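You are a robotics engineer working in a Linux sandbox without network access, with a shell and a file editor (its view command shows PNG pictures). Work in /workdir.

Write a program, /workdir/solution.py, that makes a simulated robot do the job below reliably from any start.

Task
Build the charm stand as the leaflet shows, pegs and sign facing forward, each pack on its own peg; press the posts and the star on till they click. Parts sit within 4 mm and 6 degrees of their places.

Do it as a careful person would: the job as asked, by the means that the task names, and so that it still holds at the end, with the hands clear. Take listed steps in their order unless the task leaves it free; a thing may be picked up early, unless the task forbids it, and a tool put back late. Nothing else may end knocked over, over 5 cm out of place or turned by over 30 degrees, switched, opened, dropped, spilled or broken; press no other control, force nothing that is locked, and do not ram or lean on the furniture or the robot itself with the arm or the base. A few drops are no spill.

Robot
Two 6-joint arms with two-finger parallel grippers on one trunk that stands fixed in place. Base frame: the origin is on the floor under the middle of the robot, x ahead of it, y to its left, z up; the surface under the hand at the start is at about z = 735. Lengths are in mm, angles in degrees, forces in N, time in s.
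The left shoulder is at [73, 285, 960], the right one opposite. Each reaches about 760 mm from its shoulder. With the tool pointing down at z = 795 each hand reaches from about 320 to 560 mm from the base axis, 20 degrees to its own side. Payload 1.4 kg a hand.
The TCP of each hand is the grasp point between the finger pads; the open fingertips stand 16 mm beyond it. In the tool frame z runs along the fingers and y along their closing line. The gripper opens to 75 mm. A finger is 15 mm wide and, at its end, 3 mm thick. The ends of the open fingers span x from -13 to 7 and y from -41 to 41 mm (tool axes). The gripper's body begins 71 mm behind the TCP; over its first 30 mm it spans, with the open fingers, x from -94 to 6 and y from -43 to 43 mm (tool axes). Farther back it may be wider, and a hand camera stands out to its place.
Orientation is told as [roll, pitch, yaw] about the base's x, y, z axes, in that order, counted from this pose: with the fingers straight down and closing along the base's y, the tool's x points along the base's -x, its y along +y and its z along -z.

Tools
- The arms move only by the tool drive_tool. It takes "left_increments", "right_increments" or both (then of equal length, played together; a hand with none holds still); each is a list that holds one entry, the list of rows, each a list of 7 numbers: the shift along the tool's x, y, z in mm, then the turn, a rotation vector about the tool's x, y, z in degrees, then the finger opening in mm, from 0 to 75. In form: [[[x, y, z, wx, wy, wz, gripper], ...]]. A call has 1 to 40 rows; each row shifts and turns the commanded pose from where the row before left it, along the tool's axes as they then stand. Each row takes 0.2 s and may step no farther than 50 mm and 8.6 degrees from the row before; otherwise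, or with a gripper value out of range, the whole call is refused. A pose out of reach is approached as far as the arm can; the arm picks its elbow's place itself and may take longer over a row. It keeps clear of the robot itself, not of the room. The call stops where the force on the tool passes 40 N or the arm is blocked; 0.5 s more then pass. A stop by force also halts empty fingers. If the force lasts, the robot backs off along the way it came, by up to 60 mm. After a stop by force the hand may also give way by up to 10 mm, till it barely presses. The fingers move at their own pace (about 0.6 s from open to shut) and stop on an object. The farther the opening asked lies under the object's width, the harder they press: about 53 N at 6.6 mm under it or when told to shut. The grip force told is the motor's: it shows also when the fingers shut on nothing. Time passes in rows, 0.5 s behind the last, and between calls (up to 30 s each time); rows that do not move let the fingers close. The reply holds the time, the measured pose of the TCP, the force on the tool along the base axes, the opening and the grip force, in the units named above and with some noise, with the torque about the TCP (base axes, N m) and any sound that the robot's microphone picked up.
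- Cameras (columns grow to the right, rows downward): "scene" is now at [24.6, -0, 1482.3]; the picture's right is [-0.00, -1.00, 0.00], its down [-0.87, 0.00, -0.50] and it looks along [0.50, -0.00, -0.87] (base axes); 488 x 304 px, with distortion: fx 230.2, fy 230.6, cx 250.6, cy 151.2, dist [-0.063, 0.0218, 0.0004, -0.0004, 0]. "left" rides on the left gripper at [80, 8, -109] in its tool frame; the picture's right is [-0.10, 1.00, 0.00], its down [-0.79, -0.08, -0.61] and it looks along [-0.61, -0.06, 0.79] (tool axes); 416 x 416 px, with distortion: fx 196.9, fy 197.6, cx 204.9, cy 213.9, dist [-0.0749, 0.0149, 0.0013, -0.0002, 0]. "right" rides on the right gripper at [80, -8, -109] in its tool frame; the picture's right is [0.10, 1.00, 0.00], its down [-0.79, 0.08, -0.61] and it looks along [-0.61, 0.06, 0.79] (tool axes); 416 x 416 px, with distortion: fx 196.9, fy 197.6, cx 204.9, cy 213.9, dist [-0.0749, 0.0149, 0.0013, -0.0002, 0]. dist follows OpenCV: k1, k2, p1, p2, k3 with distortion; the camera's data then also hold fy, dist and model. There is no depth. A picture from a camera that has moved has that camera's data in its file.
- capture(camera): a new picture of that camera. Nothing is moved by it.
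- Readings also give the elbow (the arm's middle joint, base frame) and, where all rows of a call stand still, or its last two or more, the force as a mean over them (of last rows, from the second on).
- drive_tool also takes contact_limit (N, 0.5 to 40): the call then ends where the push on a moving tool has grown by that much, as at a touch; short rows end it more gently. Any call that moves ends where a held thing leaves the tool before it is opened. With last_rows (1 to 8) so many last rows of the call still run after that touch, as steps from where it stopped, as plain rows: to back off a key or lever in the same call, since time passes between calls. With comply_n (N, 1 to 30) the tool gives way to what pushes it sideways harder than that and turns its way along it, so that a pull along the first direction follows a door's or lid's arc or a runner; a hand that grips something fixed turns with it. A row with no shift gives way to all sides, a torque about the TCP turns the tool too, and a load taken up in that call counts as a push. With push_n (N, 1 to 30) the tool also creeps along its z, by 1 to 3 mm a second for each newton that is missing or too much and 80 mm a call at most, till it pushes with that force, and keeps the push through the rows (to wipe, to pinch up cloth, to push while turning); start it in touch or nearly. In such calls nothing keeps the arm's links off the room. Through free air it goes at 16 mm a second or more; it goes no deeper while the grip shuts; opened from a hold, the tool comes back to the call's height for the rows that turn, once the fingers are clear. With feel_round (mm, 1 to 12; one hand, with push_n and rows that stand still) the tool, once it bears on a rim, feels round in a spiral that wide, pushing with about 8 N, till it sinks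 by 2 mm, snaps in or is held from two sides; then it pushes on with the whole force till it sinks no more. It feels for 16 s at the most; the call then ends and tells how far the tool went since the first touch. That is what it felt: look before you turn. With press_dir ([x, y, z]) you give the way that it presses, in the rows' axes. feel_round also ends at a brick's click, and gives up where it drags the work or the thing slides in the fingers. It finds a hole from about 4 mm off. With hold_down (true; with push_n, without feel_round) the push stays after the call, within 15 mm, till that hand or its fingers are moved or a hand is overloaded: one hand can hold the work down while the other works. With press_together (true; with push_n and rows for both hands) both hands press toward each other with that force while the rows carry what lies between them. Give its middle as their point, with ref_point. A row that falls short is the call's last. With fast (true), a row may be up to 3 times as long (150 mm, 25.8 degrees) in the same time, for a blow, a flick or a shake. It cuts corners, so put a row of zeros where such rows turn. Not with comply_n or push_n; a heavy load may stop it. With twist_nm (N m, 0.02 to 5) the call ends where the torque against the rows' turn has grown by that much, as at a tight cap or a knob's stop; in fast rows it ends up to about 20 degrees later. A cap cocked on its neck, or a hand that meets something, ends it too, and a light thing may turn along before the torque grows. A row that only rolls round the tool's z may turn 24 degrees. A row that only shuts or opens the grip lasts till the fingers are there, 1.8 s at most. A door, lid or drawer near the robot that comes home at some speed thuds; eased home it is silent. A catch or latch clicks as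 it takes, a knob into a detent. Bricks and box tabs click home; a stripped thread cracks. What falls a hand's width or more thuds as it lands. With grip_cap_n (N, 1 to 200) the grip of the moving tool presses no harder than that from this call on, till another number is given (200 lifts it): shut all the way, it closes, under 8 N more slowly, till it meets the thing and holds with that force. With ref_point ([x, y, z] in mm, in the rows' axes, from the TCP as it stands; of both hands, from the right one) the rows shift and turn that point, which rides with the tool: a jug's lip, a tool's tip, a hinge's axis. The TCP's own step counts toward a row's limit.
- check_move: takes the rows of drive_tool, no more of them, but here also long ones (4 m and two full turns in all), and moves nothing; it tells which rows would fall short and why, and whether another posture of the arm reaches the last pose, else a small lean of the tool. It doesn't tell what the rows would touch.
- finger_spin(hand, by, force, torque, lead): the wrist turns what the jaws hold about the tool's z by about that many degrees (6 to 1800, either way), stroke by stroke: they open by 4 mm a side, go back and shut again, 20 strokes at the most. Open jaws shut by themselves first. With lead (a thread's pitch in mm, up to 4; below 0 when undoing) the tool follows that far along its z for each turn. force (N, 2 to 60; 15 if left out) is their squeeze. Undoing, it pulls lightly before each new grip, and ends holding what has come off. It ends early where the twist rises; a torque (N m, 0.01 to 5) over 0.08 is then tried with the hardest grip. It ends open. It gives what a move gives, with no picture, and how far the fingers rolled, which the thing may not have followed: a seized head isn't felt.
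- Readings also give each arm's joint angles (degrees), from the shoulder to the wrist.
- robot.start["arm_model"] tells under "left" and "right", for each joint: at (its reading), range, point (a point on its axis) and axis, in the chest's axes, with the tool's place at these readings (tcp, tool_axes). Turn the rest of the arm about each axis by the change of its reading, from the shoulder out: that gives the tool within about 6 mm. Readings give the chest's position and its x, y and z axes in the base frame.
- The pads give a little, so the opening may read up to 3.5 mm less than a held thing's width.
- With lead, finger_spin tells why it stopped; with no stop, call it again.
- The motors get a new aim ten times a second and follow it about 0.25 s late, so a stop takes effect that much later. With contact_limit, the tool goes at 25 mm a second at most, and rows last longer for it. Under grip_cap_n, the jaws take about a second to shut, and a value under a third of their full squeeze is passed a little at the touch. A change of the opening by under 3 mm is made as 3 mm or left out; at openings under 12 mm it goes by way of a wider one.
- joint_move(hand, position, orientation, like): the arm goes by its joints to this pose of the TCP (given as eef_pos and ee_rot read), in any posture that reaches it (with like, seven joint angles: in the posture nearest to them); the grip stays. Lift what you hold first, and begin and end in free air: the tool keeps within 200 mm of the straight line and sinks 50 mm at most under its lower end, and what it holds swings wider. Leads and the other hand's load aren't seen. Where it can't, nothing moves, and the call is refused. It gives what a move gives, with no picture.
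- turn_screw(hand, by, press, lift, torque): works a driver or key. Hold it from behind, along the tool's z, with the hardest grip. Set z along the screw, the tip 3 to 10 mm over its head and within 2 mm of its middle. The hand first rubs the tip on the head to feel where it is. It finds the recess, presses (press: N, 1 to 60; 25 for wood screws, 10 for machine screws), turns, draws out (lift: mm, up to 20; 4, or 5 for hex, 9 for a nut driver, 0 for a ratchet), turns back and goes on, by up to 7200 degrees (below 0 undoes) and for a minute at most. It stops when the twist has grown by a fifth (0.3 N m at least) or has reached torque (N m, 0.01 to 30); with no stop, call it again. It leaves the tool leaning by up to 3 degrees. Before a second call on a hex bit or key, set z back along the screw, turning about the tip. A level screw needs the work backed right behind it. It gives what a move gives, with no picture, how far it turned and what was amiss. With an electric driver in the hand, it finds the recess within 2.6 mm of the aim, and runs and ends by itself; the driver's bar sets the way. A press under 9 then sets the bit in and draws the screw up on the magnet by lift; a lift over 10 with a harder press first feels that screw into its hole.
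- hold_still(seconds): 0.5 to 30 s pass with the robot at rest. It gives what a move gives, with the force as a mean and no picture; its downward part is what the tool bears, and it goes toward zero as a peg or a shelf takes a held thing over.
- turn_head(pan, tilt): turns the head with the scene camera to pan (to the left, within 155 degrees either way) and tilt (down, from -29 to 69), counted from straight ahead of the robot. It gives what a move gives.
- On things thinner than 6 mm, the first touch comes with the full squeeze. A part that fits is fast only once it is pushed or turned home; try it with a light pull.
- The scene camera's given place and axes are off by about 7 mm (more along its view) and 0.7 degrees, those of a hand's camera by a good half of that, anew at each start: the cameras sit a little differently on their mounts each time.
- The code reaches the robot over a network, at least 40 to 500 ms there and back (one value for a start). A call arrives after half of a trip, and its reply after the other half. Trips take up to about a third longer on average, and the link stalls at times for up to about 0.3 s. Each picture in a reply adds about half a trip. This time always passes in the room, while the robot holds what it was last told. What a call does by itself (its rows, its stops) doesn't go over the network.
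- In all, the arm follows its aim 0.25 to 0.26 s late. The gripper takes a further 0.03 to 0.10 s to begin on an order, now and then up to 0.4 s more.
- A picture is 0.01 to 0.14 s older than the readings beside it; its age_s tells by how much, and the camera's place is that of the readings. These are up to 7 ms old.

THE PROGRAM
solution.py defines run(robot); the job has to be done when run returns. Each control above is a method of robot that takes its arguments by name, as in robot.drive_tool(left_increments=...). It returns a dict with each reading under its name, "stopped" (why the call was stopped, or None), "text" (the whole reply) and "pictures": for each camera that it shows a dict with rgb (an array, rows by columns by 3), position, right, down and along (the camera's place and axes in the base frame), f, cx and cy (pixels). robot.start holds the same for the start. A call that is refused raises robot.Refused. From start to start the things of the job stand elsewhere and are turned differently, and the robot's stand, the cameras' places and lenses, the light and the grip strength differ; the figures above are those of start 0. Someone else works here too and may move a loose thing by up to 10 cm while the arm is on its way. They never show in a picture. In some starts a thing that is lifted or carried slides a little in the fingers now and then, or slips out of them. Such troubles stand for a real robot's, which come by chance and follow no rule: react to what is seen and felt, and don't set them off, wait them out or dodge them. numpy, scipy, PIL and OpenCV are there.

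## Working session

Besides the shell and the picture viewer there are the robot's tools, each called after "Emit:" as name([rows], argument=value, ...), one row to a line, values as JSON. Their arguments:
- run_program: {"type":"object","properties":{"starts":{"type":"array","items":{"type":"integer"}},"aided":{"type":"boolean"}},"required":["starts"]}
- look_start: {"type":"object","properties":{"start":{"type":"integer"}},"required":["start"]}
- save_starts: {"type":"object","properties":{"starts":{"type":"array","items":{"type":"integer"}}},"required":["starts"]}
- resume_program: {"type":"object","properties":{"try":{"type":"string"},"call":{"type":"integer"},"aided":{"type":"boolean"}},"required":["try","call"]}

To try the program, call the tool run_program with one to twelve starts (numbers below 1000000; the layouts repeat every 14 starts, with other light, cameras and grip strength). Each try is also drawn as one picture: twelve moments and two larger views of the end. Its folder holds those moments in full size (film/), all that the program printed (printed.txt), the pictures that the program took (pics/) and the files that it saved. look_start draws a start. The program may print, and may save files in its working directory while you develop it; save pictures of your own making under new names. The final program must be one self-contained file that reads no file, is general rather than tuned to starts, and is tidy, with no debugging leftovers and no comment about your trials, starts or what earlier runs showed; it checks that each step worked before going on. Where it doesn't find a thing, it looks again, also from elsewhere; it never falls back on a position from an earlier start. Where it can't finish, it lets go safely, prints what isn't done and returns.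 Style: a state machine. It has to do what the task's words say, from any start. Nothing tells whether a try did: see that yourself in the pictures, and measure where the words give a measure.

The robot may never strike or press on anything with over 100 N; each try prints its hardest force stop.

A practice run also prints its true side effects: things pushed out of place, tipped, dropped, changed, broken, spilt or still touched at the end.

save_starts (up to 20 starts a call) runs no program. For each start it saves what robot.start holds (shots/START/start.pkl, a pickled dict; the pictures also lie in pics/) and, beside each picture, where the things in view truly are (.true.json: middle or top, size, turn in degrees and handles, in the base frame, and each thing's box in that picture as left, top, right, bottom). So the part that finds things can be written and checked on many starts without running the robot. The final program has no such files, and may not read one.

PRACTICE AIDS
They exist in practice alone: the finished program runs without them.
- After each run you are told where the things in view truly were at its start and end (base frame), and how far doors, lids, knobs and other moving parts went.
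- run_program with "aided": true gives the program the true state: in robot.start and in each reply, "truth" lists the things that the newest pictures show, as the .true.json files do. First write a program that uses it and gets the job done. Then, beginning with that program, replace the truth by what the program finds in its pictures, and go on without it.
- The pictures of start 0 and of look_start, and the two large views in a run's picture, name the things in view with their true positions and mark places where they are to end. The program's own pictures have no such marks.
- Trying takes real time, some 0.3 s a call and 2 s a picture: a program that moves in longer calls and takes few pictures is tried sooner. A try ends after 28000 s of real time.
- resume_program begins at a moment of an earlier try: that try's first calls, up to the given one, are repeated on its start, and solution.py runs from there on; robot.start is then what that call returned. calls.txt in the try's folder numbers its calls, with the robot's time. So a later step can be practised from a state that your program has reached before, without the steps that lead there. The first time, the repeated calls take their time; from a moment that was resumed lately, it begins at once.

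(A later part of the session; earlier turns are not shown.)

```bash
cd /workdir && cat src/e_plan.py
```

```text
from d_motion import *  # dev


# ---------------------------------------------------------------- planning

Grip = namedtuple('Grip', 'tool width cost')
# A place where a part is taken or left, the way it comes by, and whether it goes into a close fit there.
Spot = namedtuple('Spot', 'at way obstacles fitted', defaults=[False])
Access = namedtuple('Access', 'hand grip at back opening cost strain')


def grips_round(point, closing, width, best_pitch, cost=0.0, pad=(-3, 0, 5), lowest=None):
    """Grips that close along a line through a point of a part, with the fingers from any side.

    With `lowest`, the fingers come from above and their tips end at that height.
    """
    grips = []
    pitches = np.arange(-180, 180, 7.5) if lowest is None else np.arange(-45, 76, 7.5)
    for y, pitch in itertools.product((closing, -closing), pitches):
        z = turns_about(y, [-pitch])[0] @ (X if y[2] else -Z)
        tool = frame(np.cross(y, z), y, z, point) @ pose(-np.array(pad, float))
        if lowest is not None:
            tool[2, 3] += lowest - place(tool, [(6.5, 0, 16), (-3.8, 0, 16)])[:, 2].min()
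        grips.append(Grip(tool, width, cost + min(abs(pitch - best_pitch), 60) / 30))
    return grips


def nips(middle, half, closing, cost=3.0):
    """Grips with only the fingertips on a box, from any side: for a part that has fallen close to something."""
    grips = grips_round(middle, closing, 2 * np.dot(half, closing), 0, pad=FINGERTIPS)[::2]
    return [Grip(grip.tool @ pose((9 - (half / np.maximum(abs(grip.tool[:3, 2]), 1e-6)).min()) * Z), grip.width, cost)
            for grip in grips]


FINGERTIPS = np.array([1.3, 0, 16])
GRIPS = {
    'post': [grip for closing in (X, Y) for grip in grips_round((0, 0, 42), closing, 22, 25)
             + grips_round((0, 0, 56), closing, 22, 25, 0.5) + grips_round((0, 0, 0), closing, 10, 25, 2, lowest=70)
             + grips_round((0, 0, 54), closing, 22, 25, 1.5, (0, 0, 11))],
    'pack': grips_round((0, 0, 22), Y, 40, 35) + grips_round((0, 0, 32), Y, 40, 35, 0.5)
            + grips_round((-3, 0, 35), Y, 40, 20, 1.2, (0, 0, 11))
            + grips_round((0, 0, 31), X, 18, 20, 1) + grips_round((0, 0, 0), X, 2.6, 20, 2.5, lowest=47)
            + [grip for closing in (X, Y) for grip in nips((0, 0, 21), (9, 20, 21), closing)],
    'rail': [grip for y in (-33, 33) for grip in grips_round((0, y, 0), X, 22, 30, 0, (0, 0, 10), lowest=3)]
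            + grips_round((0, 33, 7), X, 22, 180, 1, (0, 0, 13)) + grips_round((-5, 33, 7), Z, 14, 0, 3, (0, 0, 8))
            + grips_round((-24, 0, PEG_HEIGHT), Y, 4.6, 45, 4, (1.3, 0, 17)),
    'sign': [grip for y, cost in ((0, 0), (-30, 1.5), (30, 1.5)) for grip in grips_round((0, y, 21), X, 20, 30, cost)]
            + [grip for closing in turns_about(Z, np.arange(0, 180, 30)) @ Y
               for grip in grips_round((0, 0, 0), closing, 5.4, 55, 3, (3.5, 0, 12), lowest=SIGN_TOP + 1.7)]
            + [grip for y in (-25, 25) for grip in grips_round((0, y, 18), Z, 36, 0, 1, (0, 0, 11))],
    'star': grips_round((0, 0, 0), X, 8, 30, 0, lowest=15) + grips_round((0, 0, 25), Y, 32.4, 30, 0.5)
            + grips_round((0, 0, 26), Y, 32.4, 30, 1.5, (0, 0, 10)) + grips_round((0, 0, 23), X, 8, 30, 1.5, (0, 0, 10))
            + [grip for closing in (X, Y) for grip in grips_round((0, 0, 7), closing, 20, 30, 2, (1, 0, 13))]
            + [grip for side in (-1, 0, 1) for grip in grips_round(
                (0, 3 * side, 13.4 if side else 19.2), unit(Z + side * Y), 38, 0, 3, (1, 0, 13))[::2]],
}
GRIPS = {kind: [grip for grip in grips if gap(gripper_body('left', grip.width + 8), grip.tool, BODIES[kind], np.eye(4), 2) > 1]
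         for kind, grips in GRIPS.items()}
BULGES = np.array([(90, 0, -118), (40, 0, -120), (-44, 0, -166), (-44, 0, -225),
                   *itertools.product((6, -44, -94), (-44, 44), [-80])])  # of the hand, in the tool's frame
SYMMETRIES = {'post': (0, 90, 180, 270), 'pack': (0, 180), 'star': (0, 180)}
MOVE_COST = 2.5
PARKED = {hand: pose((230, 480 * side, 970)) @ FINGERS_DOWN for hand, side in SIDES.items()}
LIFT = 30 * Z
OVER_ALL = POST_TOP + 12  # what travels this high passes over any loose part, seen or not


def alike(part, at):
    """The poses that look the same as this one. A pack or star keeps its front as long as that is known."""
    angles = SYMMETRIES.get(part.kind, [0]) if part.kind == 'post' or part.fallen else [0]
    return [at @ pose(turn=angle * Z) for angle in angles]


class Planner:
    """Finds grips, places to set a part down, and ways for the arms that touch nothing."""

    def __init__(self, belief):
        self.belief = belief
        self.failures = []

    def obstacles(self, *without):
        return [(part.body, self.belief.where(part)) for part in self.belief.known()
                if part not in without] + [(PLATFORM, np.eye(4))]

    def arm_obstacles(self, hand):
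        belief = self.belief
        return [(gripper_body(hand, belief.opening[hand]), belief.where(hand)), (belief.links(hand, 45).done(), np.eye(4))]

    def room(self, hand, tools):
        return joint_room(self.belief.joints_for(hand, tools, rough=True))

    def clearance(self, hand, tools, opening, obstacles, enough=15.0):
        """The least gap that the gripper and the forearm leave to the obstacles."""
        gripper = gripper_body(hand, opening)
        joints = self.belief.joints_for(hand, tools, rough=True)
        bones = self.belief.bones(hand, joints).swapaxes(0, 1)
        forearm = np.r_[np.linspace(bones[2], bones[3], 6), bones[4:]].reshape(-1, 3)
        least = gap(gripper, forward(hand, joints).tool, TRUNKS[hand], np.eye(4), enough)
        for body, at in obstacles:
            if least < 0:
                break
            least = min(gap(gripper, tools, body, at, least), body.distance(place(inv(at), forearm)).min() - 50)
        return least

    @staticmethod
    def headroom(hand, tools):
        """The fingertips' height over the table, or that of the housing and the camera less a margin."""
        corners = gripper_body(hand, 30).corners
        fingers, rest = ((tools[..., 2, :3] @ np.vstack(some).T).min(-1) for some in (corners[:6], corners[6:]))
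        return np.minimum(fingers, rest - 5) + tools[..., 2, 3] - TABLE

    def strain(self, hand, tools, fitted=False):
        """A cost for tool poses near the arm's limits or like one that failed; infinite for those out of reach."""
        tools = np.reshape(tools, (-1, 4, 4))
        costs, clear = np.full(len(tools), np.inf), self.headroom(hand, tools) > 2
        if not clear.any():
            return costs
        tools = tools[clear]
        joints = self.belief.joints_for(hand, tools, rough=True)
        room = joint_room(joints)
        cost = np.maximum(12 - room, 0) / 5
        for failed in (tool for name, tool in self.failures if name == hand):
            cost += 1.5 * ((np.linalg.norm(tools[:, :3, 3] - failed[:3, 3], axis=1) < 25)
                           & ((tools[:, :3, :3] * failed[:3, :3]).sum((1, 2)) > 1 + 2 * np.cos(12 * DEG)))
        if fitted:
            # The soft wrist pushes along the line from itself to the fingers, and a straight elbow steps coarsely.
            push = unit(tools[:, :3, 3] - self.belief.posture(hand, joints).points[:, 3])
            cost += 12 * (1 + push[:, 2]) + np.maximum(1 / np.sin(np.clip(joints[:, 2] - 14, 5, 90) * DEG) - 1.4, 0)
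        costs[clear] = np.where(room > 2, cost, np.inf)
        return costs

    def access(self, hand, part, grip, spot):
        """How a grip on a part can be taken or given up at a spot; None if it can't."""
        tool = spot.at @ grip.tool
        carried = line(tool, pose(spot.way) @ tool, 15)
        strain = self.strain(hand, tool, spot.fitted)[0]
        if np.isinf(strain) or self.room(hand, carried).min() < 1:
            return None
        loaded = self.clearance(hand, carried, grip.width, spot.obstacles)
        if loaded < 3:
            return None
        best = None
        for spare, (along, up) in itertools.product((20, 12, 8), ((40, 15), (0, 45), (45, 0))):
            back, opening = up * Z - along * tool[:3, 2], min(grip.width + spare, 75)
            empty = line(tool, pose(back) @ tool, 12)
            if self.room(hand, empty).min() < 1 or gap(gripper_body(hand, opening), empty, part.body, spot.at, 2) < 1:
                continue
            free = min(loaded, self.clearance(hand, empty, opening, spot.obstacles, loaded))
            cost = grip.cost + strain + max(10 - free, 0) / 3 + (20 - spare) ** 2 / 100
            if free >= 2.5 and (best is None or cost < best.cost):
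                best = Access(hand, grip, spot.at, back, opening, cost, strain)
                if free >= min(loaded, 10):
                    break
        return best

    def candidates(self, grips, spot):
        """The cost of each of a part's grips for each hand, judged by reach alone."""
        tools, costs = spot.at @ np.array([grip.tool for grip in grips]), np.array([grip.cost for grip in grips])
        return np.array([costs + self.strain(hand, tools, spot.fitted) for hand in SIDES])

    def accesses(self, part, spots, most):
        """The best few ways to hold a part at any of these spots."""
        found = []
        for spot, hand, grip in cheapest(np.array([self.candidates(GRIPS[part.kind], spot) for spot in spots]), 300):
            access = self.access(list(SIDES)[hand], part, GRIPS[part.kind][grip], spots[spot])
            if access and len(found := found + [access]) == most:
                break
        return sorted(found, key=lambda access: access.cost)

    def direct(self, part, start, goal):
        """The best pair of accesses that takes a part from one spot to another in one grip."""
        goals = [goal._replace(at=at) for at in alike(part, goal.at)]
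        costs = self.candidates(GRIPS[part.kind], start) + np.array([self.candidates(GRIPS[part.kind], spot) for spot in goals])
        best, least = None, np.inf
        for spot, hand, grip in cheapest(costs, 150):
            if costs[spot, hand, grip] >= least - 0.3:
                break
            hand, grip = list(SIDES)[hand], GRIPS[part.kind][grip]
            take = self.access(hand, part, grip, start)
            leave = take and self.access(hand, part, grip, goals[spot])
            if leave and take.cost + leave.cost < least:
                best, least = (take, leave), take.cost + leave.cost
        return best

    def poke(self, point):
        """The hand, and its turn, that can best press down on a point with its shut fingers."""
        turns = np.array([pose(turn=yaw * Z) @ pose(turn=-pitch * Y) @ FINGERS_DOWN
                          for yaw in range(-90, 91, 15) for pitch in range(5, 51, 5)])
        tools = pose(point + 10 * Z) @ turns @ pose(-FINGERTIPS)
        for hand, index in cheapest(np.array([self.strain(hand, tools, True) for hand in SIDES]), 60):
            hand, way = list(SIDES)[hand], line(tools[index], pose(LIFT) @ tools[index])
            if self.room(hand, way).min() > 1 and self.clearance(hand, way, 0, self.obstacles()) > 4:
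                return hand, turns[index]
        return None

    def tug(self, part, toward):
        """Two accesses for drawing a part toward a point in a grip that may sit askew on it; None if there are none."""
        body, at, obstacles = part.body, self.belief.where(part), self.obstacles(part)
        shifts = [shift for length in (80, 40) for shift in turns_about(Z, range(0, 360, 20)) @ X * length + 3 * Z
                  if min(gap(body, line(at, pose(shift) @ at, 5)[1:], *obstacle, 0) for obstacle in obstacles) > -2]
        shifts = sorted(shifts, key=lambda shift: np.linalg.norm(place(at, body.centre) + shift - toward))[:6]
        skews = [(pose(10 * Z, (a, 0, b)) @ pose(-10 * Z), np.hypot(a, b)) for a, b in itertools.product(range(-24, 25, 12), repeat=2)]
        grips = [Grip(grip.tool @ skew, grip.width + angle / 5, grip.cost / 2 + angle / 10)
                 for grip in GRIPS[part.kind] for skew, angle in skews if angle < 30]
        for hand, index in cheapest(self.candidates(grips, Spot(at, LIFT, obstacles)), 2500):
            hand, grip = list(SIDES)[hand], grips[index]
            if self.clearance(hand, (at @ grip.tool)[None], grip.width + 8, obstacles, 3) < 3:
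                continue
            for shift in shifts:
                take = self.access(hand, part, grip, Spot(at, shift, obstacles))
                leave = take and self.access(hand, part, grip, Spot(pose(shift) @ at, Z, obstacles))
                if leave:
                    return take, leave
        return None

    def free_places(self, part, obstacles):
        """Poses on the bare table, with a cost for being crowded or far off. Only a fallen part may lie on its side."""
        body, near = part.body, self.belief.where(part)[:3, 3]
        rests = [pose(turn=yaw * Z) for yaw in (range(0, 360, 20) if part.fallen or part.kind == 'post' else range(-60, 61, 20))]
        if part.fallen:
            rests += [pose(turn=yaw * Z) @ body.resting(turn) for turn in TOPPLES[part.kind][:2] for yaw in range(0, 360, 30)]
        step = 30 if body.radius > 100 else 45
        places = np.array([pose((x, y, TABLE)) @ rest for x in range(240, 620, step) for y in range(-495, 496, step)
                           for rest in rests])
        points = place(places, body.rims[::len(body.rims) // 50])
        room = np.full(len(places), 60.0)
        for other, at in obstacles:
            close = other.distance(place(inv(at) @ places, body.centre)) < body.radius + 60
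            if close.any():
                room[close] = np.minimum(room[close], other.distance(place(inv(at), points[close])).min(1))
        cost = (60 - room) / 25 + np.linalg.norm(places[:, :3, 3] - near, axis=1) / 200
        return places[room > 18], cost[room > 18]

    def over_table(self, hand, grip, places, skylines):
        """For each skyline, the cost of a grip at each place; infinite where the hand's bulges would meet it."""
        tools = places @ grip.tool
        costs = np.tile(np.float32(grip.cost + self.strain(hand, tools)), (len(skylines), 1))
        reached = np.isfinite(costs[0])
        bulges = place(tools[reached], BULGES)
        columns, rows = np.moveaxis(cells(bulges), -1, 0)
        costs[:, reached] += np.where((skylines[:, rows, columns] > bulges[..., 2] - 15).any(-1), np.inf, 0)
        return costs

    def relay(self, part, start, goal, later, held=None):
        """The first move on the cheapest way to a goal that sets the part down on the table in between.

        Returns its two accesses and the whole way's cost. `later` is what will stand about when the part
        is taken again, and `held` the access by which it is in the hand already. Every hold is first judged
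        by reach alone; those on the cheapest way are then checked in full, till that way stands.
        """
        places, crowding = self.free_places(part, [*start.obstacles, *later])
        if not len(places):
            return None
        holds = [(hand, grip) for hand in SIDES for grip in GRIPS[part.kind]] + ([held[:2]] if held else [])
        ends = [start] + [goal._replace(at=at) for at in alike(part, goal.at)] if goal else [start]
        spots = ends + [Spot(at, LIFT, among) for among in (start.obstacles, later) for at in places]
        skylines = np.array([skyline(among) for among in (start.obstacles, later)])
        puts, takes = np.stack([self.over_table(hand, grip, places, skylines) for hand, grip in holds], -1)
        costs = np.vstack([np.resize(self.candidates(GRIPS[part.kind], spot), len(holds)) for spot in ends]
                          + [puts + crowding[:, None], takes], dtype=np.float32)
        checked = {}
        if held:
            costs[:len(ends), -1] = costs[-len(places):, -1] = costs[0] = np.inf
            costs[0, -1], checked[0, len(holds) - 1] = 0, held
        best, least = None, np.inf
        for attempt in range(250):
            way = cheapest_way(costs, len(ends))
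            if way is None or least < sum(costs[link] for link in way) + MOVE_COST * (len(way) // 2) + attempt / 25:
                break
            for spot, hold in sorted(way):
                if (spot, hold) not in checked:
                    access = checked[spot, hold] = self.access(holds[hold][0], part, holds[hold][1], spots[spot])
                    if not access:
                        costs[:, hold] += 0.2
                        costs[spot] += 0.2 * (spot >= len(ends))
                    costs[spot, hold] += access.cost - holds[hold][1].cost - access.strain if access else np.inf
                if not checked[spot, hold]:
                    break
            total = sum(costs[link] for link in way) + MOVE_COST * (len(way) // 2)
            if total < least:
                best, least = (checked[way[0]], checked[way[1]], total - MOVE_COST), total
        return best

    def route(self, hand, goal, opening):
        """Joint waypoints to a tool pose, lifted and drawn in as far as it takes to pass clear."""
        belief = self.belief
        held = [part for part in belief.known() if part.carrier == hand]
        obstacles = self.obstacles(*held) + self.arm_obstacles(other_hand(hand))

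        def height(tools):
            return min([self.headroom(hand, tools).min()]
                       + [place(tools @ part.local, part.body.rims[::7])[..., 2].min() - TABLE for part in held])

        def free(tools):
            return min(self.clearance(hand, tools, opening, obstacles, 25), height(tools) + 8,
                       *(gap(part.body, tools @ part.local, body, at, 25) for part in held for body, at in obstacles))

        def detours(tool):
            """Joint paths out from a pose that are no tighter than the pose itself, with their lengths."""
            inward = unit(((60, 300 * SIDES[hand], 0) - tool[:3, 3]) * (1, 1, 0))
            ways = [(0, belief.joints_for(hand, tool))]
            for up, back in itertools.product((0, 30, 60, 100, 150, 220), (0, 50, 110)):
                tools = line(tool, pose(up * Z + back * inward) @ tool, 12)
                if up + back and self.room(hand, tools[1:]).min() > 1 and free(tools[1:]) > tightest:
                    ways.append((np.hypot(up, 1.5 * back), belief.joints_for(hand, tools)))
            return ways

        def swept(first, last):
            return belief.posture(hand, refined(np.array([first, last]))).tool

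        start = belief.where(hand)
        tightest = min(free(start[None]), free(goal[None]), 15) - 1.5
        outs, backs = detours(start), detours(goal)
        best, widest = None, 0
        for (_, out), (_, back) in sorted(itertools.product(outs, backs), key=lambda pair: pair[0][0] + pair[1][0]):
            tools = swept(out[-1], back[-1])
            away = np.minimum(*(np.linalg.norm((tools[:, :3, 3] - end[:3, 3])[:, :2], axis=1) for end in (start, goal))) > 35
            width = max(height(tools[away]) - OVER_ALL + 20, 8) if away.any() else 25
            if width > widest and away.any():
                width = min(width, free(tools[away]))
            if width > widest and (away.all() or free(tools[~away]) > tightest):
                best, widest = np.r_[out[1:], back[::-1]], width
                if width >= 20:
                    break
        for margin in (16, 8):
            if widest < margin - 3:
                found = self.ramble(*([path for _, path in ways] for ways in (outs, backs)),
                                    lambda first, last: free(swept(first, last)) > margin)
                best, widest = (best, widest) if found is None else (found, margin)
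        if widest < 4:
            raise Setback(f'no clear way for the {hand} arm')
        return best

    def ramble(self, outs, backs, clear):
        """Joins two sets of joint paths by growing them toward random postures; None if they don't meet."""
        ends = np.array([path[-1] for path in outs + backs])
        low, high = np.maximum(ends.min(0) - 15, JOINT_LOW + 4), np.minimum(ends.max(0) + 15, JOINT_HIGH - 4)
        for via in self.belief.random.uniform(low, high, (120, 6)):
            nearest = [min(paths, key=lambda path: np.linalg.norm(path[-1] - via)) for paths in (outs, backs)]
            reached = [clear(via, via) and clear(path[-1], via) for path in nearest]
            if all(reached):
                return np.r_[nearest[0][1:], [via], nearest[1][::-1]]
            for paths, path, grown in zip((outs, backs), nearest, reached):
                paths += [np.r_[path, [via]]] * bool(grown)
        return None


def cells(points):
    return np.clip(np.int32(points[..., :2] / 10 + (0, 75)), 0, 149)


def skyline(obstacles):
    """The obstacles' heights, in cells of a centimetre."""
    heights = np.zeros((150, 150), np.float32)
    for points in sorted((place(at, corners) for body, at in obstacles for corners in body.corners), key=lambda p: p[:, 2].max()):
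        cv2.fillConvexPoly(heights, cv2.convexHull(cells(points)), points[:, 2].max())
    return cv2.dilate(heights, np.ones((3, 3)))


def cheapest(costs, most):
    """Indices of the lowest finite costs, in order."""
    order = np.argsort(costs, axis=None)[:most]
    return zip(*np.unravel_index(order[np.isfinite(costs.ravel()[order])], costs.shape))


def cheapest_way(costs, ends):
    """The cheapest chain of (spot, hold) from the start over places on the table to a goal, or None.

    The rows of `costs` are the start and the goals (`ends` in all), the places to put down at, and the same to take from.
    """
    puts, takes = np.split(costs[ends:], 2)
    onward = costs[1:ends].min(0) if ends > 1 else np.zeros(costs.shape[1], costs.dtype)
    stages, best, least = [], None, np.inf
    while len(stages) < 4 and least > (len(stages) + 1) * (MOVE_COST + 2):
        again = takes + onward
        down = puts + again.min(1, keepdims=True) + MOVE_COST
        stages.insert(0, (down, again))
        onward = down.min(0)
        if (costs[0] + onward).min() < least:
            best, least = ((costs[0] + onward).argmin(), list(stages)), (costs[0] + onward).min()
    if best is None:
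        return None
    way = [(0, best[0])]
    for down, again in best[1]:
        stop = down[:, way[-1][1]].argmin()
        way += [(ends + stop, way[-1][1]), (ends + len(puts) + stop, again[stop].argmin())]
    return way + [(1 + costs[1:ends, way[-1][1]].argmin(), way[-1][1])] if ends > 1 else way
```

```bash
cd /workdir && cat src/c_belief.py
```

```text
from b_vision import *  # dev


# ---------------------------------------------------------------- belief

DEBUG = False  # dev
# Standard deviations of what makes an arm's true pose differ from its readings.
ARM_DOUBTS = {'offset': [0.5, 0.7, 1.3, 3.5, 1.5, 2.5],             # joint zeros
              'wander': [0.05, 0.05, 0.07, 0.15, 0.15, 0.15],       # what changes from posture to posture
              'flex': [0.01, 0.06, 0.08, 0.3, 1.0, 0.01],           # degrees per N m
              'slack': [0.25],                                      # roll, by the side that the weight pulls to
              'base': [14, 4, 4, 0.4 * DEG, 0.8 * DEG, 0.01 * DEG],
              'mount': [2.2, 2.2, 5, 0.25 * DEG, 0.25 * DEG, 0.25 * DEG]}
USUAL_FLEX = np.array([0, 0.08, 0.05, 0.45, 0, 0])
SCENE_DOUBTS = [5, 5, 9, 0.5 * DEG, 0.5 * DEG, 0.5 * DEG]


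class Part:
    """A part and what it rides on: None for the table, a hand's name, or the foot."""

    def __init__(self, kind, colour):
        self.kind, self.colour, self.body = kind, colour, BODIES[kind]
        self.woody = colour in ('wood', 'gold')  # then its colour doesn't tell it from the foot
        self.carrier, self.local = None, None
        self.fit = None
        self.misses = self.doubts = 0
        self.seat = None
        self.fallen = False
        self.last = None  # its pose when it was lost

    def __str__(self):
        return f'{self.colour} pack' if self.kind == 'pack' else self.kind

    def plain(self, fit):
        """Whether a fit leaves no doubt. The gold star shows poorly against wood."""
        least = 0.75 if not convincing(fit) else 0.45 if self.kind == 'star' else 0.58
        return fit is not None and fit.edges > least

    @property
    def loose(self):
        return self.seat is None and self.carrier not in SIDES and self.kind not in ('foot', 'leaflet')


class Belief:
    """Kalman filter over the arms' errors, the cameras' mounts and the parts' poses."""

    def __init__(self, parts):
        self.parts, self.foot = parts, parts[0]
        doubts = {(hand, name): values for hand in SIDES for name, values in ARM_DOUBTS.items()}
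        doubts['scene'] = SCENE_DOUBTS
        doubts.update({part: [1.0] * 6 for part in parts})
        ends = np.cumsum([len(values) for values in doubts.values()])
        self.slot = {key: slice(end - len(values), end) for (key, values), end in zip(doubts.items(), ends)}
        self.state = np.zeros(ends[-1])
        self.covariance = np.diag(np.concatenate(list(doubts.values())) ** 2)
        self.joints, self.opening, self.mats = {}, {}, {}
        self.random = np.random.default_rng(0)

    def __getitem__(self, key):
        return self.state[self.slot[key]]

    def known(self):
        return [part for part in self.parts if part.local is not None]

    def forget(self, part):
        part.last = self.where(part)
        part.carrier = part.local = part.seat = None

    def whole(self, part):
        """A part with all that is built on it: their list, and the body of the rigid ones among them."""
        riders = [rider for rider in self.known() if rider.carrier is part]
        rigid = [rider for rider in riders if rider.seat and rider.kind != 'pack']
        return [part] + rigid, joined([(part.body, np.eye(4))] + [(r.body, r.local) for r in rigid]) if rigid else part.body

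    # -- arms

    def bend(self, hand, joints):
        """True joint angles less their readings, with the weight's torques."""
        weight = forward(hand, joints).weight
        bend = self[hand, 'offset'] + self[hand, 'wander'] + weight * (USUAL_FLEX + self[hand, 'flex'])
        bend[:, 5] += self[hand, 'slack'] * np.tanh(weight[:, 5] / 0.05)
        return bend, weight

    def base(self, hand):
        shoulder = pose((60, 300 * SIDES[hand], 960))
        return twisted(shoulder, self[hand, 'base']) @ inv(shoulder)

    def posture(self, hand, joints):
        """Where the arm truly is at these readings."""
        true, base = forward(hand, joints + self.bend(hand, joints)[0]), self.base(hand)
        return Posture(base @ true.tool, place(base, true.points), true.axes @ base[:3, :3].T, true.weight)

    def bones(self, hand, joints):
        """The arm's bends from the shoulder to the wrist, and the motor that stands out from the wrist."""
        _, points, axes, _ = self.posture(hand, joints)
        points[:, 5] = points[:, 4] + 62 * SIDES[hand] * axes[:, 4]
        return points

    def joints_for(self, hand, tools, rough=False):
        """The readings at which the tool truly has these poses."""
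        true = inverse(hand, inv(self.base(hand)) @ tools)
        joints = true - self.bend(hand, self.joints[hand] if rough else true)[0]
        return joints if rough else true - self.bend(hand, joints)[0]

    def read(self, hand, joints, opening):
        moved = np.linalg.norm(joints - self.joints.get(hand, joints))
        self.joints[hand], self.opening[hand] = joints, opening
        if moved > 0.3:
            self.let_wander(hand, np.exp(-moved / 20))

    def let_wander(self, hand, kept):
        slot = self.slot[hand, 'wander']
        self.state[slot] *= kept
        self.covariance[slot] *= kept
        self.covariance[:, slot] *= kept
        self.covariance[slot, slot] += np.diag(np.square(ARM_DOUBTS['wander'])) * (1 - kept ** 2)

    # -- poses, each with its twist in the world per unit of the state

    def tool_slope(self, hand):
        joints = self.joints[hand]
        tool, points, axes, weight = (value[0] for value in self.posture(hand, joints))
        screws = np.c_[np.cross(points, axes), axes].T * DEG
        slope = np.zeros((6, len(self.state)))
        slope[:, self.slot[hand, 'offset']] = slope[:, self.slot[hand, 'wander']] = screws
        slope[:, self.slot[hand, 'flex']] = screws * weight
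        slope[:, self.slot[hand, 'slack']] = screws[:, 5:] * np.tanh(weight[5] / 0.05)
        slope[:, self.slot[hand, 'base']] = adjoint(pose((60, 300 * SIDES[hand], 960)))
        return tool, slope

    def slope(self, thing):
        if thing is None:
            return np.eye(4), np.zeros((6, len(self.state)))
        if thing in SIDES:
            return self.tool_slope(thing)
        carrier, slope = self.slope(thing.carrier)
        slope[:, self.slot[thing]] = adjoint(carrier @ thing.local)
        return carrier @ thing.local, slope

    def camera_slope(self, picture):
        hand = picture.camera
        carrier, slope = self.slope(hand if hand in SIDES else None)
        key, mount = ((hand, 'mount'), CAMERA_MOUNTS[hand]) if hand in SIDES else ('scene', picture.given)
        camera = twisted(carrier @ mount, self[key])
        slope[:, self.slot[key]] = adjoint(camera)
        return camera, slope

    def where(self, thing):
        if thing is None:
            return np.eye(4)
        if thing in SIDES:
            return self.posture(thing, self.joints[thing]).tool[0]
        return self.where(thing.carrier) @ thing.local

    def middle(self, part):
        return place(self.where(part), part.body.centre)

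    def relation(self, reference, thing):
        """One frame seen from another, its slope (a twist in its own axes) and its covariance."""
        slope = adjoint(inv(thing[0])) @ (thing[1] - reference[1])
        return inv(reference[0]) @ thing[0], slope, slope @ self.covariance @ slope.T + spread(0.02, 0.005)

    # -- updates

    def shift(self, change):
        self.state += change
        for part in self.known():
            part.local = twisted(part.local, self[part])
            self[part][:] = 0

    def observe(self, slope, misfit, deviations):
        cross = self.covariance @ slope.T
        gain = cross @ np.linalg.inv(slope @ cross + np.diag(np.square(deviations)))
        self.covariance -= gain @ cross.T
        self.covariance = (self.covariance + self.covariance.T) / 2
        self.shift(gain @ misfit)

    def put(self, part, carrier, local, covariance):
        """Starts a part's pose afresh."""
        slot = self.slot[part]
        part.carrier, part.local, part.misses = carrier, local, 0
        self.covariance[slot] = self.covariance[:, slot] = 0
        self.covariance[slot, slot] = covariance

    def turn_round(self, part):
        """Takes the back of a part for its front."""
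        half, slot = pose(turn=180 * Z), self.slot[part]
        part.local = part.local @ half
        self.covariance[slot] = adjoint(half) @ self.covariance[slot]
        self.covariance[:, slot] = self.covariance[:, slot] @ adjoint(half).T

    def loosen(self, part, covariance):
        self.covariance[self.slot[part], self.slot[part]] += covariance

    def hand_over(self, part, carrier):
        """Lets a part ride on something else from where it is."""
        part.local, slope, _ = self.relation(self.slope(carrier), self.slope(part))
        part.carrier = carrier
        slot = self.slot[part]
        self.covariance[slot] = slope @ self.covariance
        self.covariance[:, slot] = self.covariance @ slope.T

    def tie(self, part, reference, local, shift, turn, axes=np.eye(4)):
        """Tells the filter that a part lies at `local` on `reference`, with these deviations along `axes`."""
        now, slope, _ = self.relation(self.slope(reference), self.slope(part))
        rows = adjoint(inv(axes))
        self.observe(rows @ slope, rows @ twist_between(now, local), np.diag(spread(shift, turn)) ** 0.5)

    # -- pictures

    def links(self, hand, radius):
        """An arm's links from the shoulder to the wrist, as a body in the world."""
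        links, points = Body(), self.bones(hand, self.joints[hand])[0]
            z = unit(b - a)
            x = unit(np.cross(z, (0.1, 1, 0.1)))
            links.block(circle(radius, 8), -45, np.linalg.norm(b - a) + 45, frame(x, np.cross(z, x), z, a))
        return links

    def arm_screens(self, hand, picture):
        """What an arm hides from a camera."""
        camera, gripper = picture.pose, gripper_body(hand, self.opening[hand])
        seen = inv(camera) @ self.where(hand)
        if picture.camera == hand:
            return screens(gripper, seen, 1.2)[:8]
        fingers = screens(gripper, seen, 12 if picture.camera == 'scene' else 2.5)[:6]
        return np.r_[fingers, screens(gripper, seen, 12)[6:], np.array(self.links(hand, 60).pieces) @ camera]

    def prepare(self, data, camera_name):
        picture = Picture(data)
        picture.camera = camera_name
        camera = picture.pose = self.camera_slope(picture)[0]
        picture.arms = {hand: self.arm_screens(hand, picture) for hand in SIDES}
        if camera_name not in self.mats:
            grid = np.array(list(itertools.product(range(240, 620, 12), range(-480, 400, 12), [TABLE])))
            points = place(inv(camera), grid)
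            points = points[picture.shows(points)]
            pixels = picture.project(points[~hidden(points, self.others(picture, []))]).astype(int)
            self.mats[camera_name] = np.median(picture.chroma[pixels[:, 1], pixels[:, 0]], 0)
        picture.mat = self.mats[camera_name]
        return picture

    def others(self, picture, without, body=None, near=None):
        """All that may hide a body that is seen at `near`: the arms and the other parts."""
        camera = inv(picture.pose)
        planes = list(picture.arms.values())
        for other in self.known():
            seen = camera @ self.where(other)
            if other not in without and (body is None or self.in_line(seen, other.body, near, body)):
                planes.append(screens(other.body, seen, -0.15))
        return np.concatenate(planes)

    @staticmethod
    def in_line(seen, body, other_seen, other_body):
        a, b = place(seen, body.centre), place(other_seen, other_body.centre)
        width = sum(np.arcsin(min((r + 15) / np.linalg.norm(c), 1)) for r, c in ((body.radius, a), (other_body.radius, b)))
        return np.arccos(np.clip(unit(a) @ unit(b), -1, 1)) < width

    def absorb(self, picture, relate, fit):
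        """Takes in a fit that was made with the prior that `relate` gives."""
        _, slope, prior = relate()
        gain = self.covariance @ slope.T @ np.linalg.inv(prior)
        self.covariance -= gain @ (prior - fit.covariance) @ gain.T
        self.covariance = (self.covariance + self.covariance.T) / 2
        for _ in range(2):
            self.shift(gain @ twist_between(relate()[0], fit.pose))
        picture.pose = self.camera_slope(picture)[0]

    def absorb_found(self, picture, part, fit):
        """Binds a part that `find` has found to the camera that saw it."""
        seen, slope, _ = self.relation(self.camera_slope(picture), self.slope(part))
        flat = adjoint(inv(pose(self.middle(part))) @ self.where(part))[:2]
        self.observe(flat @ slope, flat @ twist_between(seen, fit.pose), [1.5, 1.5])

    def fit_fingers(self, picture):
        """Finds how the camera sits on its hand, from the outline of the empty fingers."""
        hand = picture.camera

        def relate():
            return self.relation(self.camera_slope(picture), self.slope(hand))

        seen, _, prior = relate()
        fit = fit_body(picture, gripper_body(hand, self.opening[hand]), None, seen, prior, [], self.random)
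        if fit is not None and fit.edges > 0.5:
            self.absorb(picture, relate, fit)
            picture.arms[hand] = self.arm_screens(hand, picture)
        return fit

    def track(self, picture, part, jump=None):
        """Follows a part in a picture. With `jump`, it may have moved by that much since it was last seen."""
        def relate():
            return self.relation(self.camera_slope(picture), self.slope(part))

        seen, _, prior = relate()
        members, body = self.whole(part) if jump is not None else ([part], part.body)
        if not picture.shows(place(seen, body.rims[::5])).any():
            return None
        others = self.others(picture, members, body, seen)
        fit = fit_body(picture, body, part.colour, seen, prior, others, self.random)
        if part.loose and part.carrier is None and fit is not None and fit.share > 0.5 and fit.edges < 0.72:
            jump = level_doubt(part, self.where(part), 5, 18)
        if jump is not None:
            wide = fit_body(picture, body, part.colour, seen, prior + jump, others, self.random)
            if part.plain(wide):
                moved = twist_between(seen, wide.pose)
                odd = moved @ np.linalg.solve(prior + wide.covariance, moved) > 22
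                if not (convincing(fit) or part.plain(fit)) or (odd and wide.edges > fit.edges + 0.02):
                    note('   jump', part, moved[:3], moved[3:] / DEG, fit and fit.edges, wide.edges)  # dev
                    self.loosen(part, jump)
                    fit = wide
        if (convincing(fit) or part.plain(fit)) and fit.share > 0.12:
            self.absorb(picture, relate, fit)
            if len(members) > 1:
                self.loosen(part, level_doubt(part, self.where(part), 0.5, 0.2))
                self.track(picture, part)
        return fit

    def track_all(self, picture, jumps):
        """Follows every part in view: the stand first, then the large and near ones."""
        def prominence(part):
            size = part.body.radius / np.linalg.norm(self.middle(part) - picture.pose[:3, 3])
            return part.kind == 'foot', part not in jumps, size

        for part in sorted(self.known(), key=prominence, reverse=True):
            part.fit = None if part.kind == 'leaflet' else self.track(picture, part, jumps.get(part))

    def besides(self, part):
        return [other for other in self.known() if part not in (other, other.carrier)]

    def guesses(self, picture, part, rests, inside, most, taken):
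        """Rough poses of a part wherever `inside` allows."""
        def open_to_view(points):
            keep = inside(points)
            keep[keep] = ~hidden(place(inv(picture.pose), points[keep]), np.concatenate(list(picture.arms.values())))
            return keep

        return rough_places(picture, self.whole(part)[1], part.colour, rests, taken, open_to_view, most)

    def taken(self, picture, part, with_foot):
        return picture.covered((other.body, self.where(other)) for other in self.besides(part) if with_foot or other is not self.foot)

    def fit_at(self, picture, part, at, covariance):
        """Fits a part, with all that is built on it, near a pose in the world."""
        body, seen = self.whole(part)[1], inv(picture.pose) @ at
        others = self.others(picture, set(self.parts) - set(self.besides(part)), body, seen)
        return fit_body(picture, body, part.colour, seen, covariance, others, self.random)

    def clashes(self, part, at):
        return any(overlap(part.body, at, other.body, self.where(other)) > 6 for other in self.besides(part))

    def find(self, picture, part, yaws, inside):
        """Looks for a part that stands on the table; returns the best fit and its pose in the world."""
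        def worth(fit):
            return merit(fit) - (0.25 * (1 - fit.share) if fit else 0)

        best = None, None
        for rough in self.guesses(picture, part, [(np.eye(4), yaws)], inside, 10, self.taken(picture, part, True)):
            if part.kind == 'leaflet' or not self.clashes(part, rough):
                fit = self.fit_at(picture, part, rough, level_doubt(part, rough, 3, 6, 1.5))
                if fit is not None and fit.share > 0.35 and worth(fit) > worth(best[0]):
                    best = fit, level(part.body, picture.pose @ fit.pose, rough)
        return best

    def leads(self, picture, part, inside, leaning):
        """Poses, with their covariances, in which one picture may show a part: flat on the table or the foot, or leaning."""
        def over_foot(points):
            return inside(points) & (self.foot.body.distance(place(inv(self.where(self.foot)), points) * (1, 1, 0)) < 20)

        flats, leans = ways_to_lie(part.kind)
        searches = [(leans, FOOT_TOP, inside)] if leaning else [(flats, 0, inside), (flats, FOOT_TOP, over_foot)]
        leads = []
        for rests, height, region in searches[:1 if self.foot.local is None else 2]:
            raised = [(pose(height * Z) @ rest, yaws) for rest, yaws in rests]
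            taken = self.taken(picture, part, part.woody and region is inside)
            for at in self.guesses(picture, part, raised, region, 14 if leaning else 11, taken):
                covariance = level_doubt(part, at, 3, 6, 1.5) + spread(0.1, 1.5)
                if leaning:
                    centre = place(at, part.body.centre)
                    sight = unit(centre - picture.pose[:3, 3])
                    aside = unit(np.cross(sight, Z))
                    covariance = doubt_along(inv(at) @ frame(aside, np.cross(sight, aside), sight, centre), (3, 3, 16), 9)
                for _ in range(1 + leaning):
                    fit = self.fit_at(picture, part, at, covariance)
                    at = picture.pose @ fit.pose if fit else at
                if fit and fit.edges > 0.45:
                    leads.append((at, 4 * fit.covariance + spread(0.7, 1)))
        return leads

    def locate(self, part, pictures, leads):
        """The pose from among the leads that all pictures agree on best, with its fits."""
        found = []
        for at, covariance in leads:
            fits = {}
            for picture in pictures * 2:
                fit = fits[picture] = self.fit_at(picture, part, at, covariance)
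                if fit and fit.edges > 0.45:
                    at, covariance = picture.pose @ fit.pose, fit.covariance + spread(0.4, 0.4)
            if place(at, part.body.rims)[:, 2].min() > TABLE - 8 and not self.clashes(part, at):
                found.append((at, [fit for fit in fits.values() if fit]))
        if not found:
            return None, []
        worth = np.array([sum(fit.share ** 0.5 * (fit.edges - 0.45) for fit in fits) for _, fits in found], float)
        worth += [0.3 * lies_flat(part, at) for at, _ in found]
        for picture in pictures:
            taken = self.taken(picture, part, part.woody)
            shown = picture.patches(part.colour, taken)
            masks = [picture.covered([(part.body, at)]) for at, _ in found]
            gains = [(shown & mask).sum() - (~shown & ~taken & mask).sum() / 2 for mask in masks]
            worth += np.array(gains) / (np.mean([mask.sum() for mask in masks]) + 50)
        for i in np.argsort(-worth)[:6 * DEBUG]: note('   lead', place(found[i][0], part.body.centre), found[i][0][2, :3], worth[i], *[(fit.edges, fit.colour, fit.share) for fit in found[i][1]])  # dev
        return found[worth.argmax()]


def ways_to_lie(kind):
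    """Poses in which a part may lie flat, and others in which it may lean, each with the yaws to try."""
    body, leans = BODIES[kind], []
    for index in range(64 if kind in TOPPLES else 0):
        height = 1 - (index + 0.5) / 32
        up = turns_about(Z, [137.5 * index])[0] @ (np.sqrt(1 - height ** 2), 0, height)
        repeated = up[0] < 0 and kind != 'rail' or up[1] < 0 and kind == 'post'
        if not repeated and abs(up[1]) * body.radius < 45:
            leans.append(unit(np.cross(up, Z)) * np.arccos(height) / DEG)
    yaws = range(0, 360, 8 if body.radius > 100 else 12)
    return [[(body.resting(turn), yaws) for turn in turns] for turns in ([0 * Z, *TOPPLES.get(kind, [])], leans)]


def lies_flat(part, at):
    """Whether a part at this pose rests on one of its faces, on the table or as high as the foot."""
    lowest = place(at, part.body.rims)[:, 2].min() - TABLE
    return abs(at[2, :3]).max() > np.cos(15 * DEG) and min(abs(lowest), abs(lowest - FOOT_TOP)) < 5


def doubt_along(axes, shift, turn):
    """Covariance of a twist from its deviations along and about other axes."""
    return adjoint(axes) @ spread(shift, turn) @ adjoint(axes).T


def level_doubt(part, at, shift, turn, height=0.1):
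    """Covariance of a twist of a part that slides and turns on the table."""
    return doubt_along(inv(at) @ pose(place(at, part.body.centre)), (shift, shift, height), (0.05, 0.05, turn))


def level(body, at, rest):
    """The pose `rest`, slid and turned on the table to agree with `at`."""
    centre, wanted = place(rest, body.centre), place(at, body.centre)
    return pose((*wanted[:2], centre[2]), yaw_of(at @ inv(rest)) * Z) @ pose(-centre) @ rest


def gap(body, poses, other, other_pose, beyond=40.0):
    """The least distance between a body, at any of its poses, and another body; `beyond` at the most."""
    relative = inv(other_pose) @ np.reshape(poses, (-1, 4, 4))
    relative = relative[other.distance(place(relative, body.centre)) < body.radius + beyond]
    least = beyond
    for a, b, poses in ((body, other, relative), (other, body, inv(relative))):
        points = place(poses, a.rims).reshape(-1, 3)
        points = points[((points > b.rims.min(0) - least) & (points < b.rims.max(0) + least)).all(1)]
        if len(points):
            least = min(least, b.distance(points).min())
    return least


def overlap(body, at, other, other_pose):
    """How deep two bodies would stand in each other."""
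    inner = other.distance(place(inv(other_pose) @ at, body.spots)).min()
    return -min(gap(body, at, other, other_pose, 0), inner)
```

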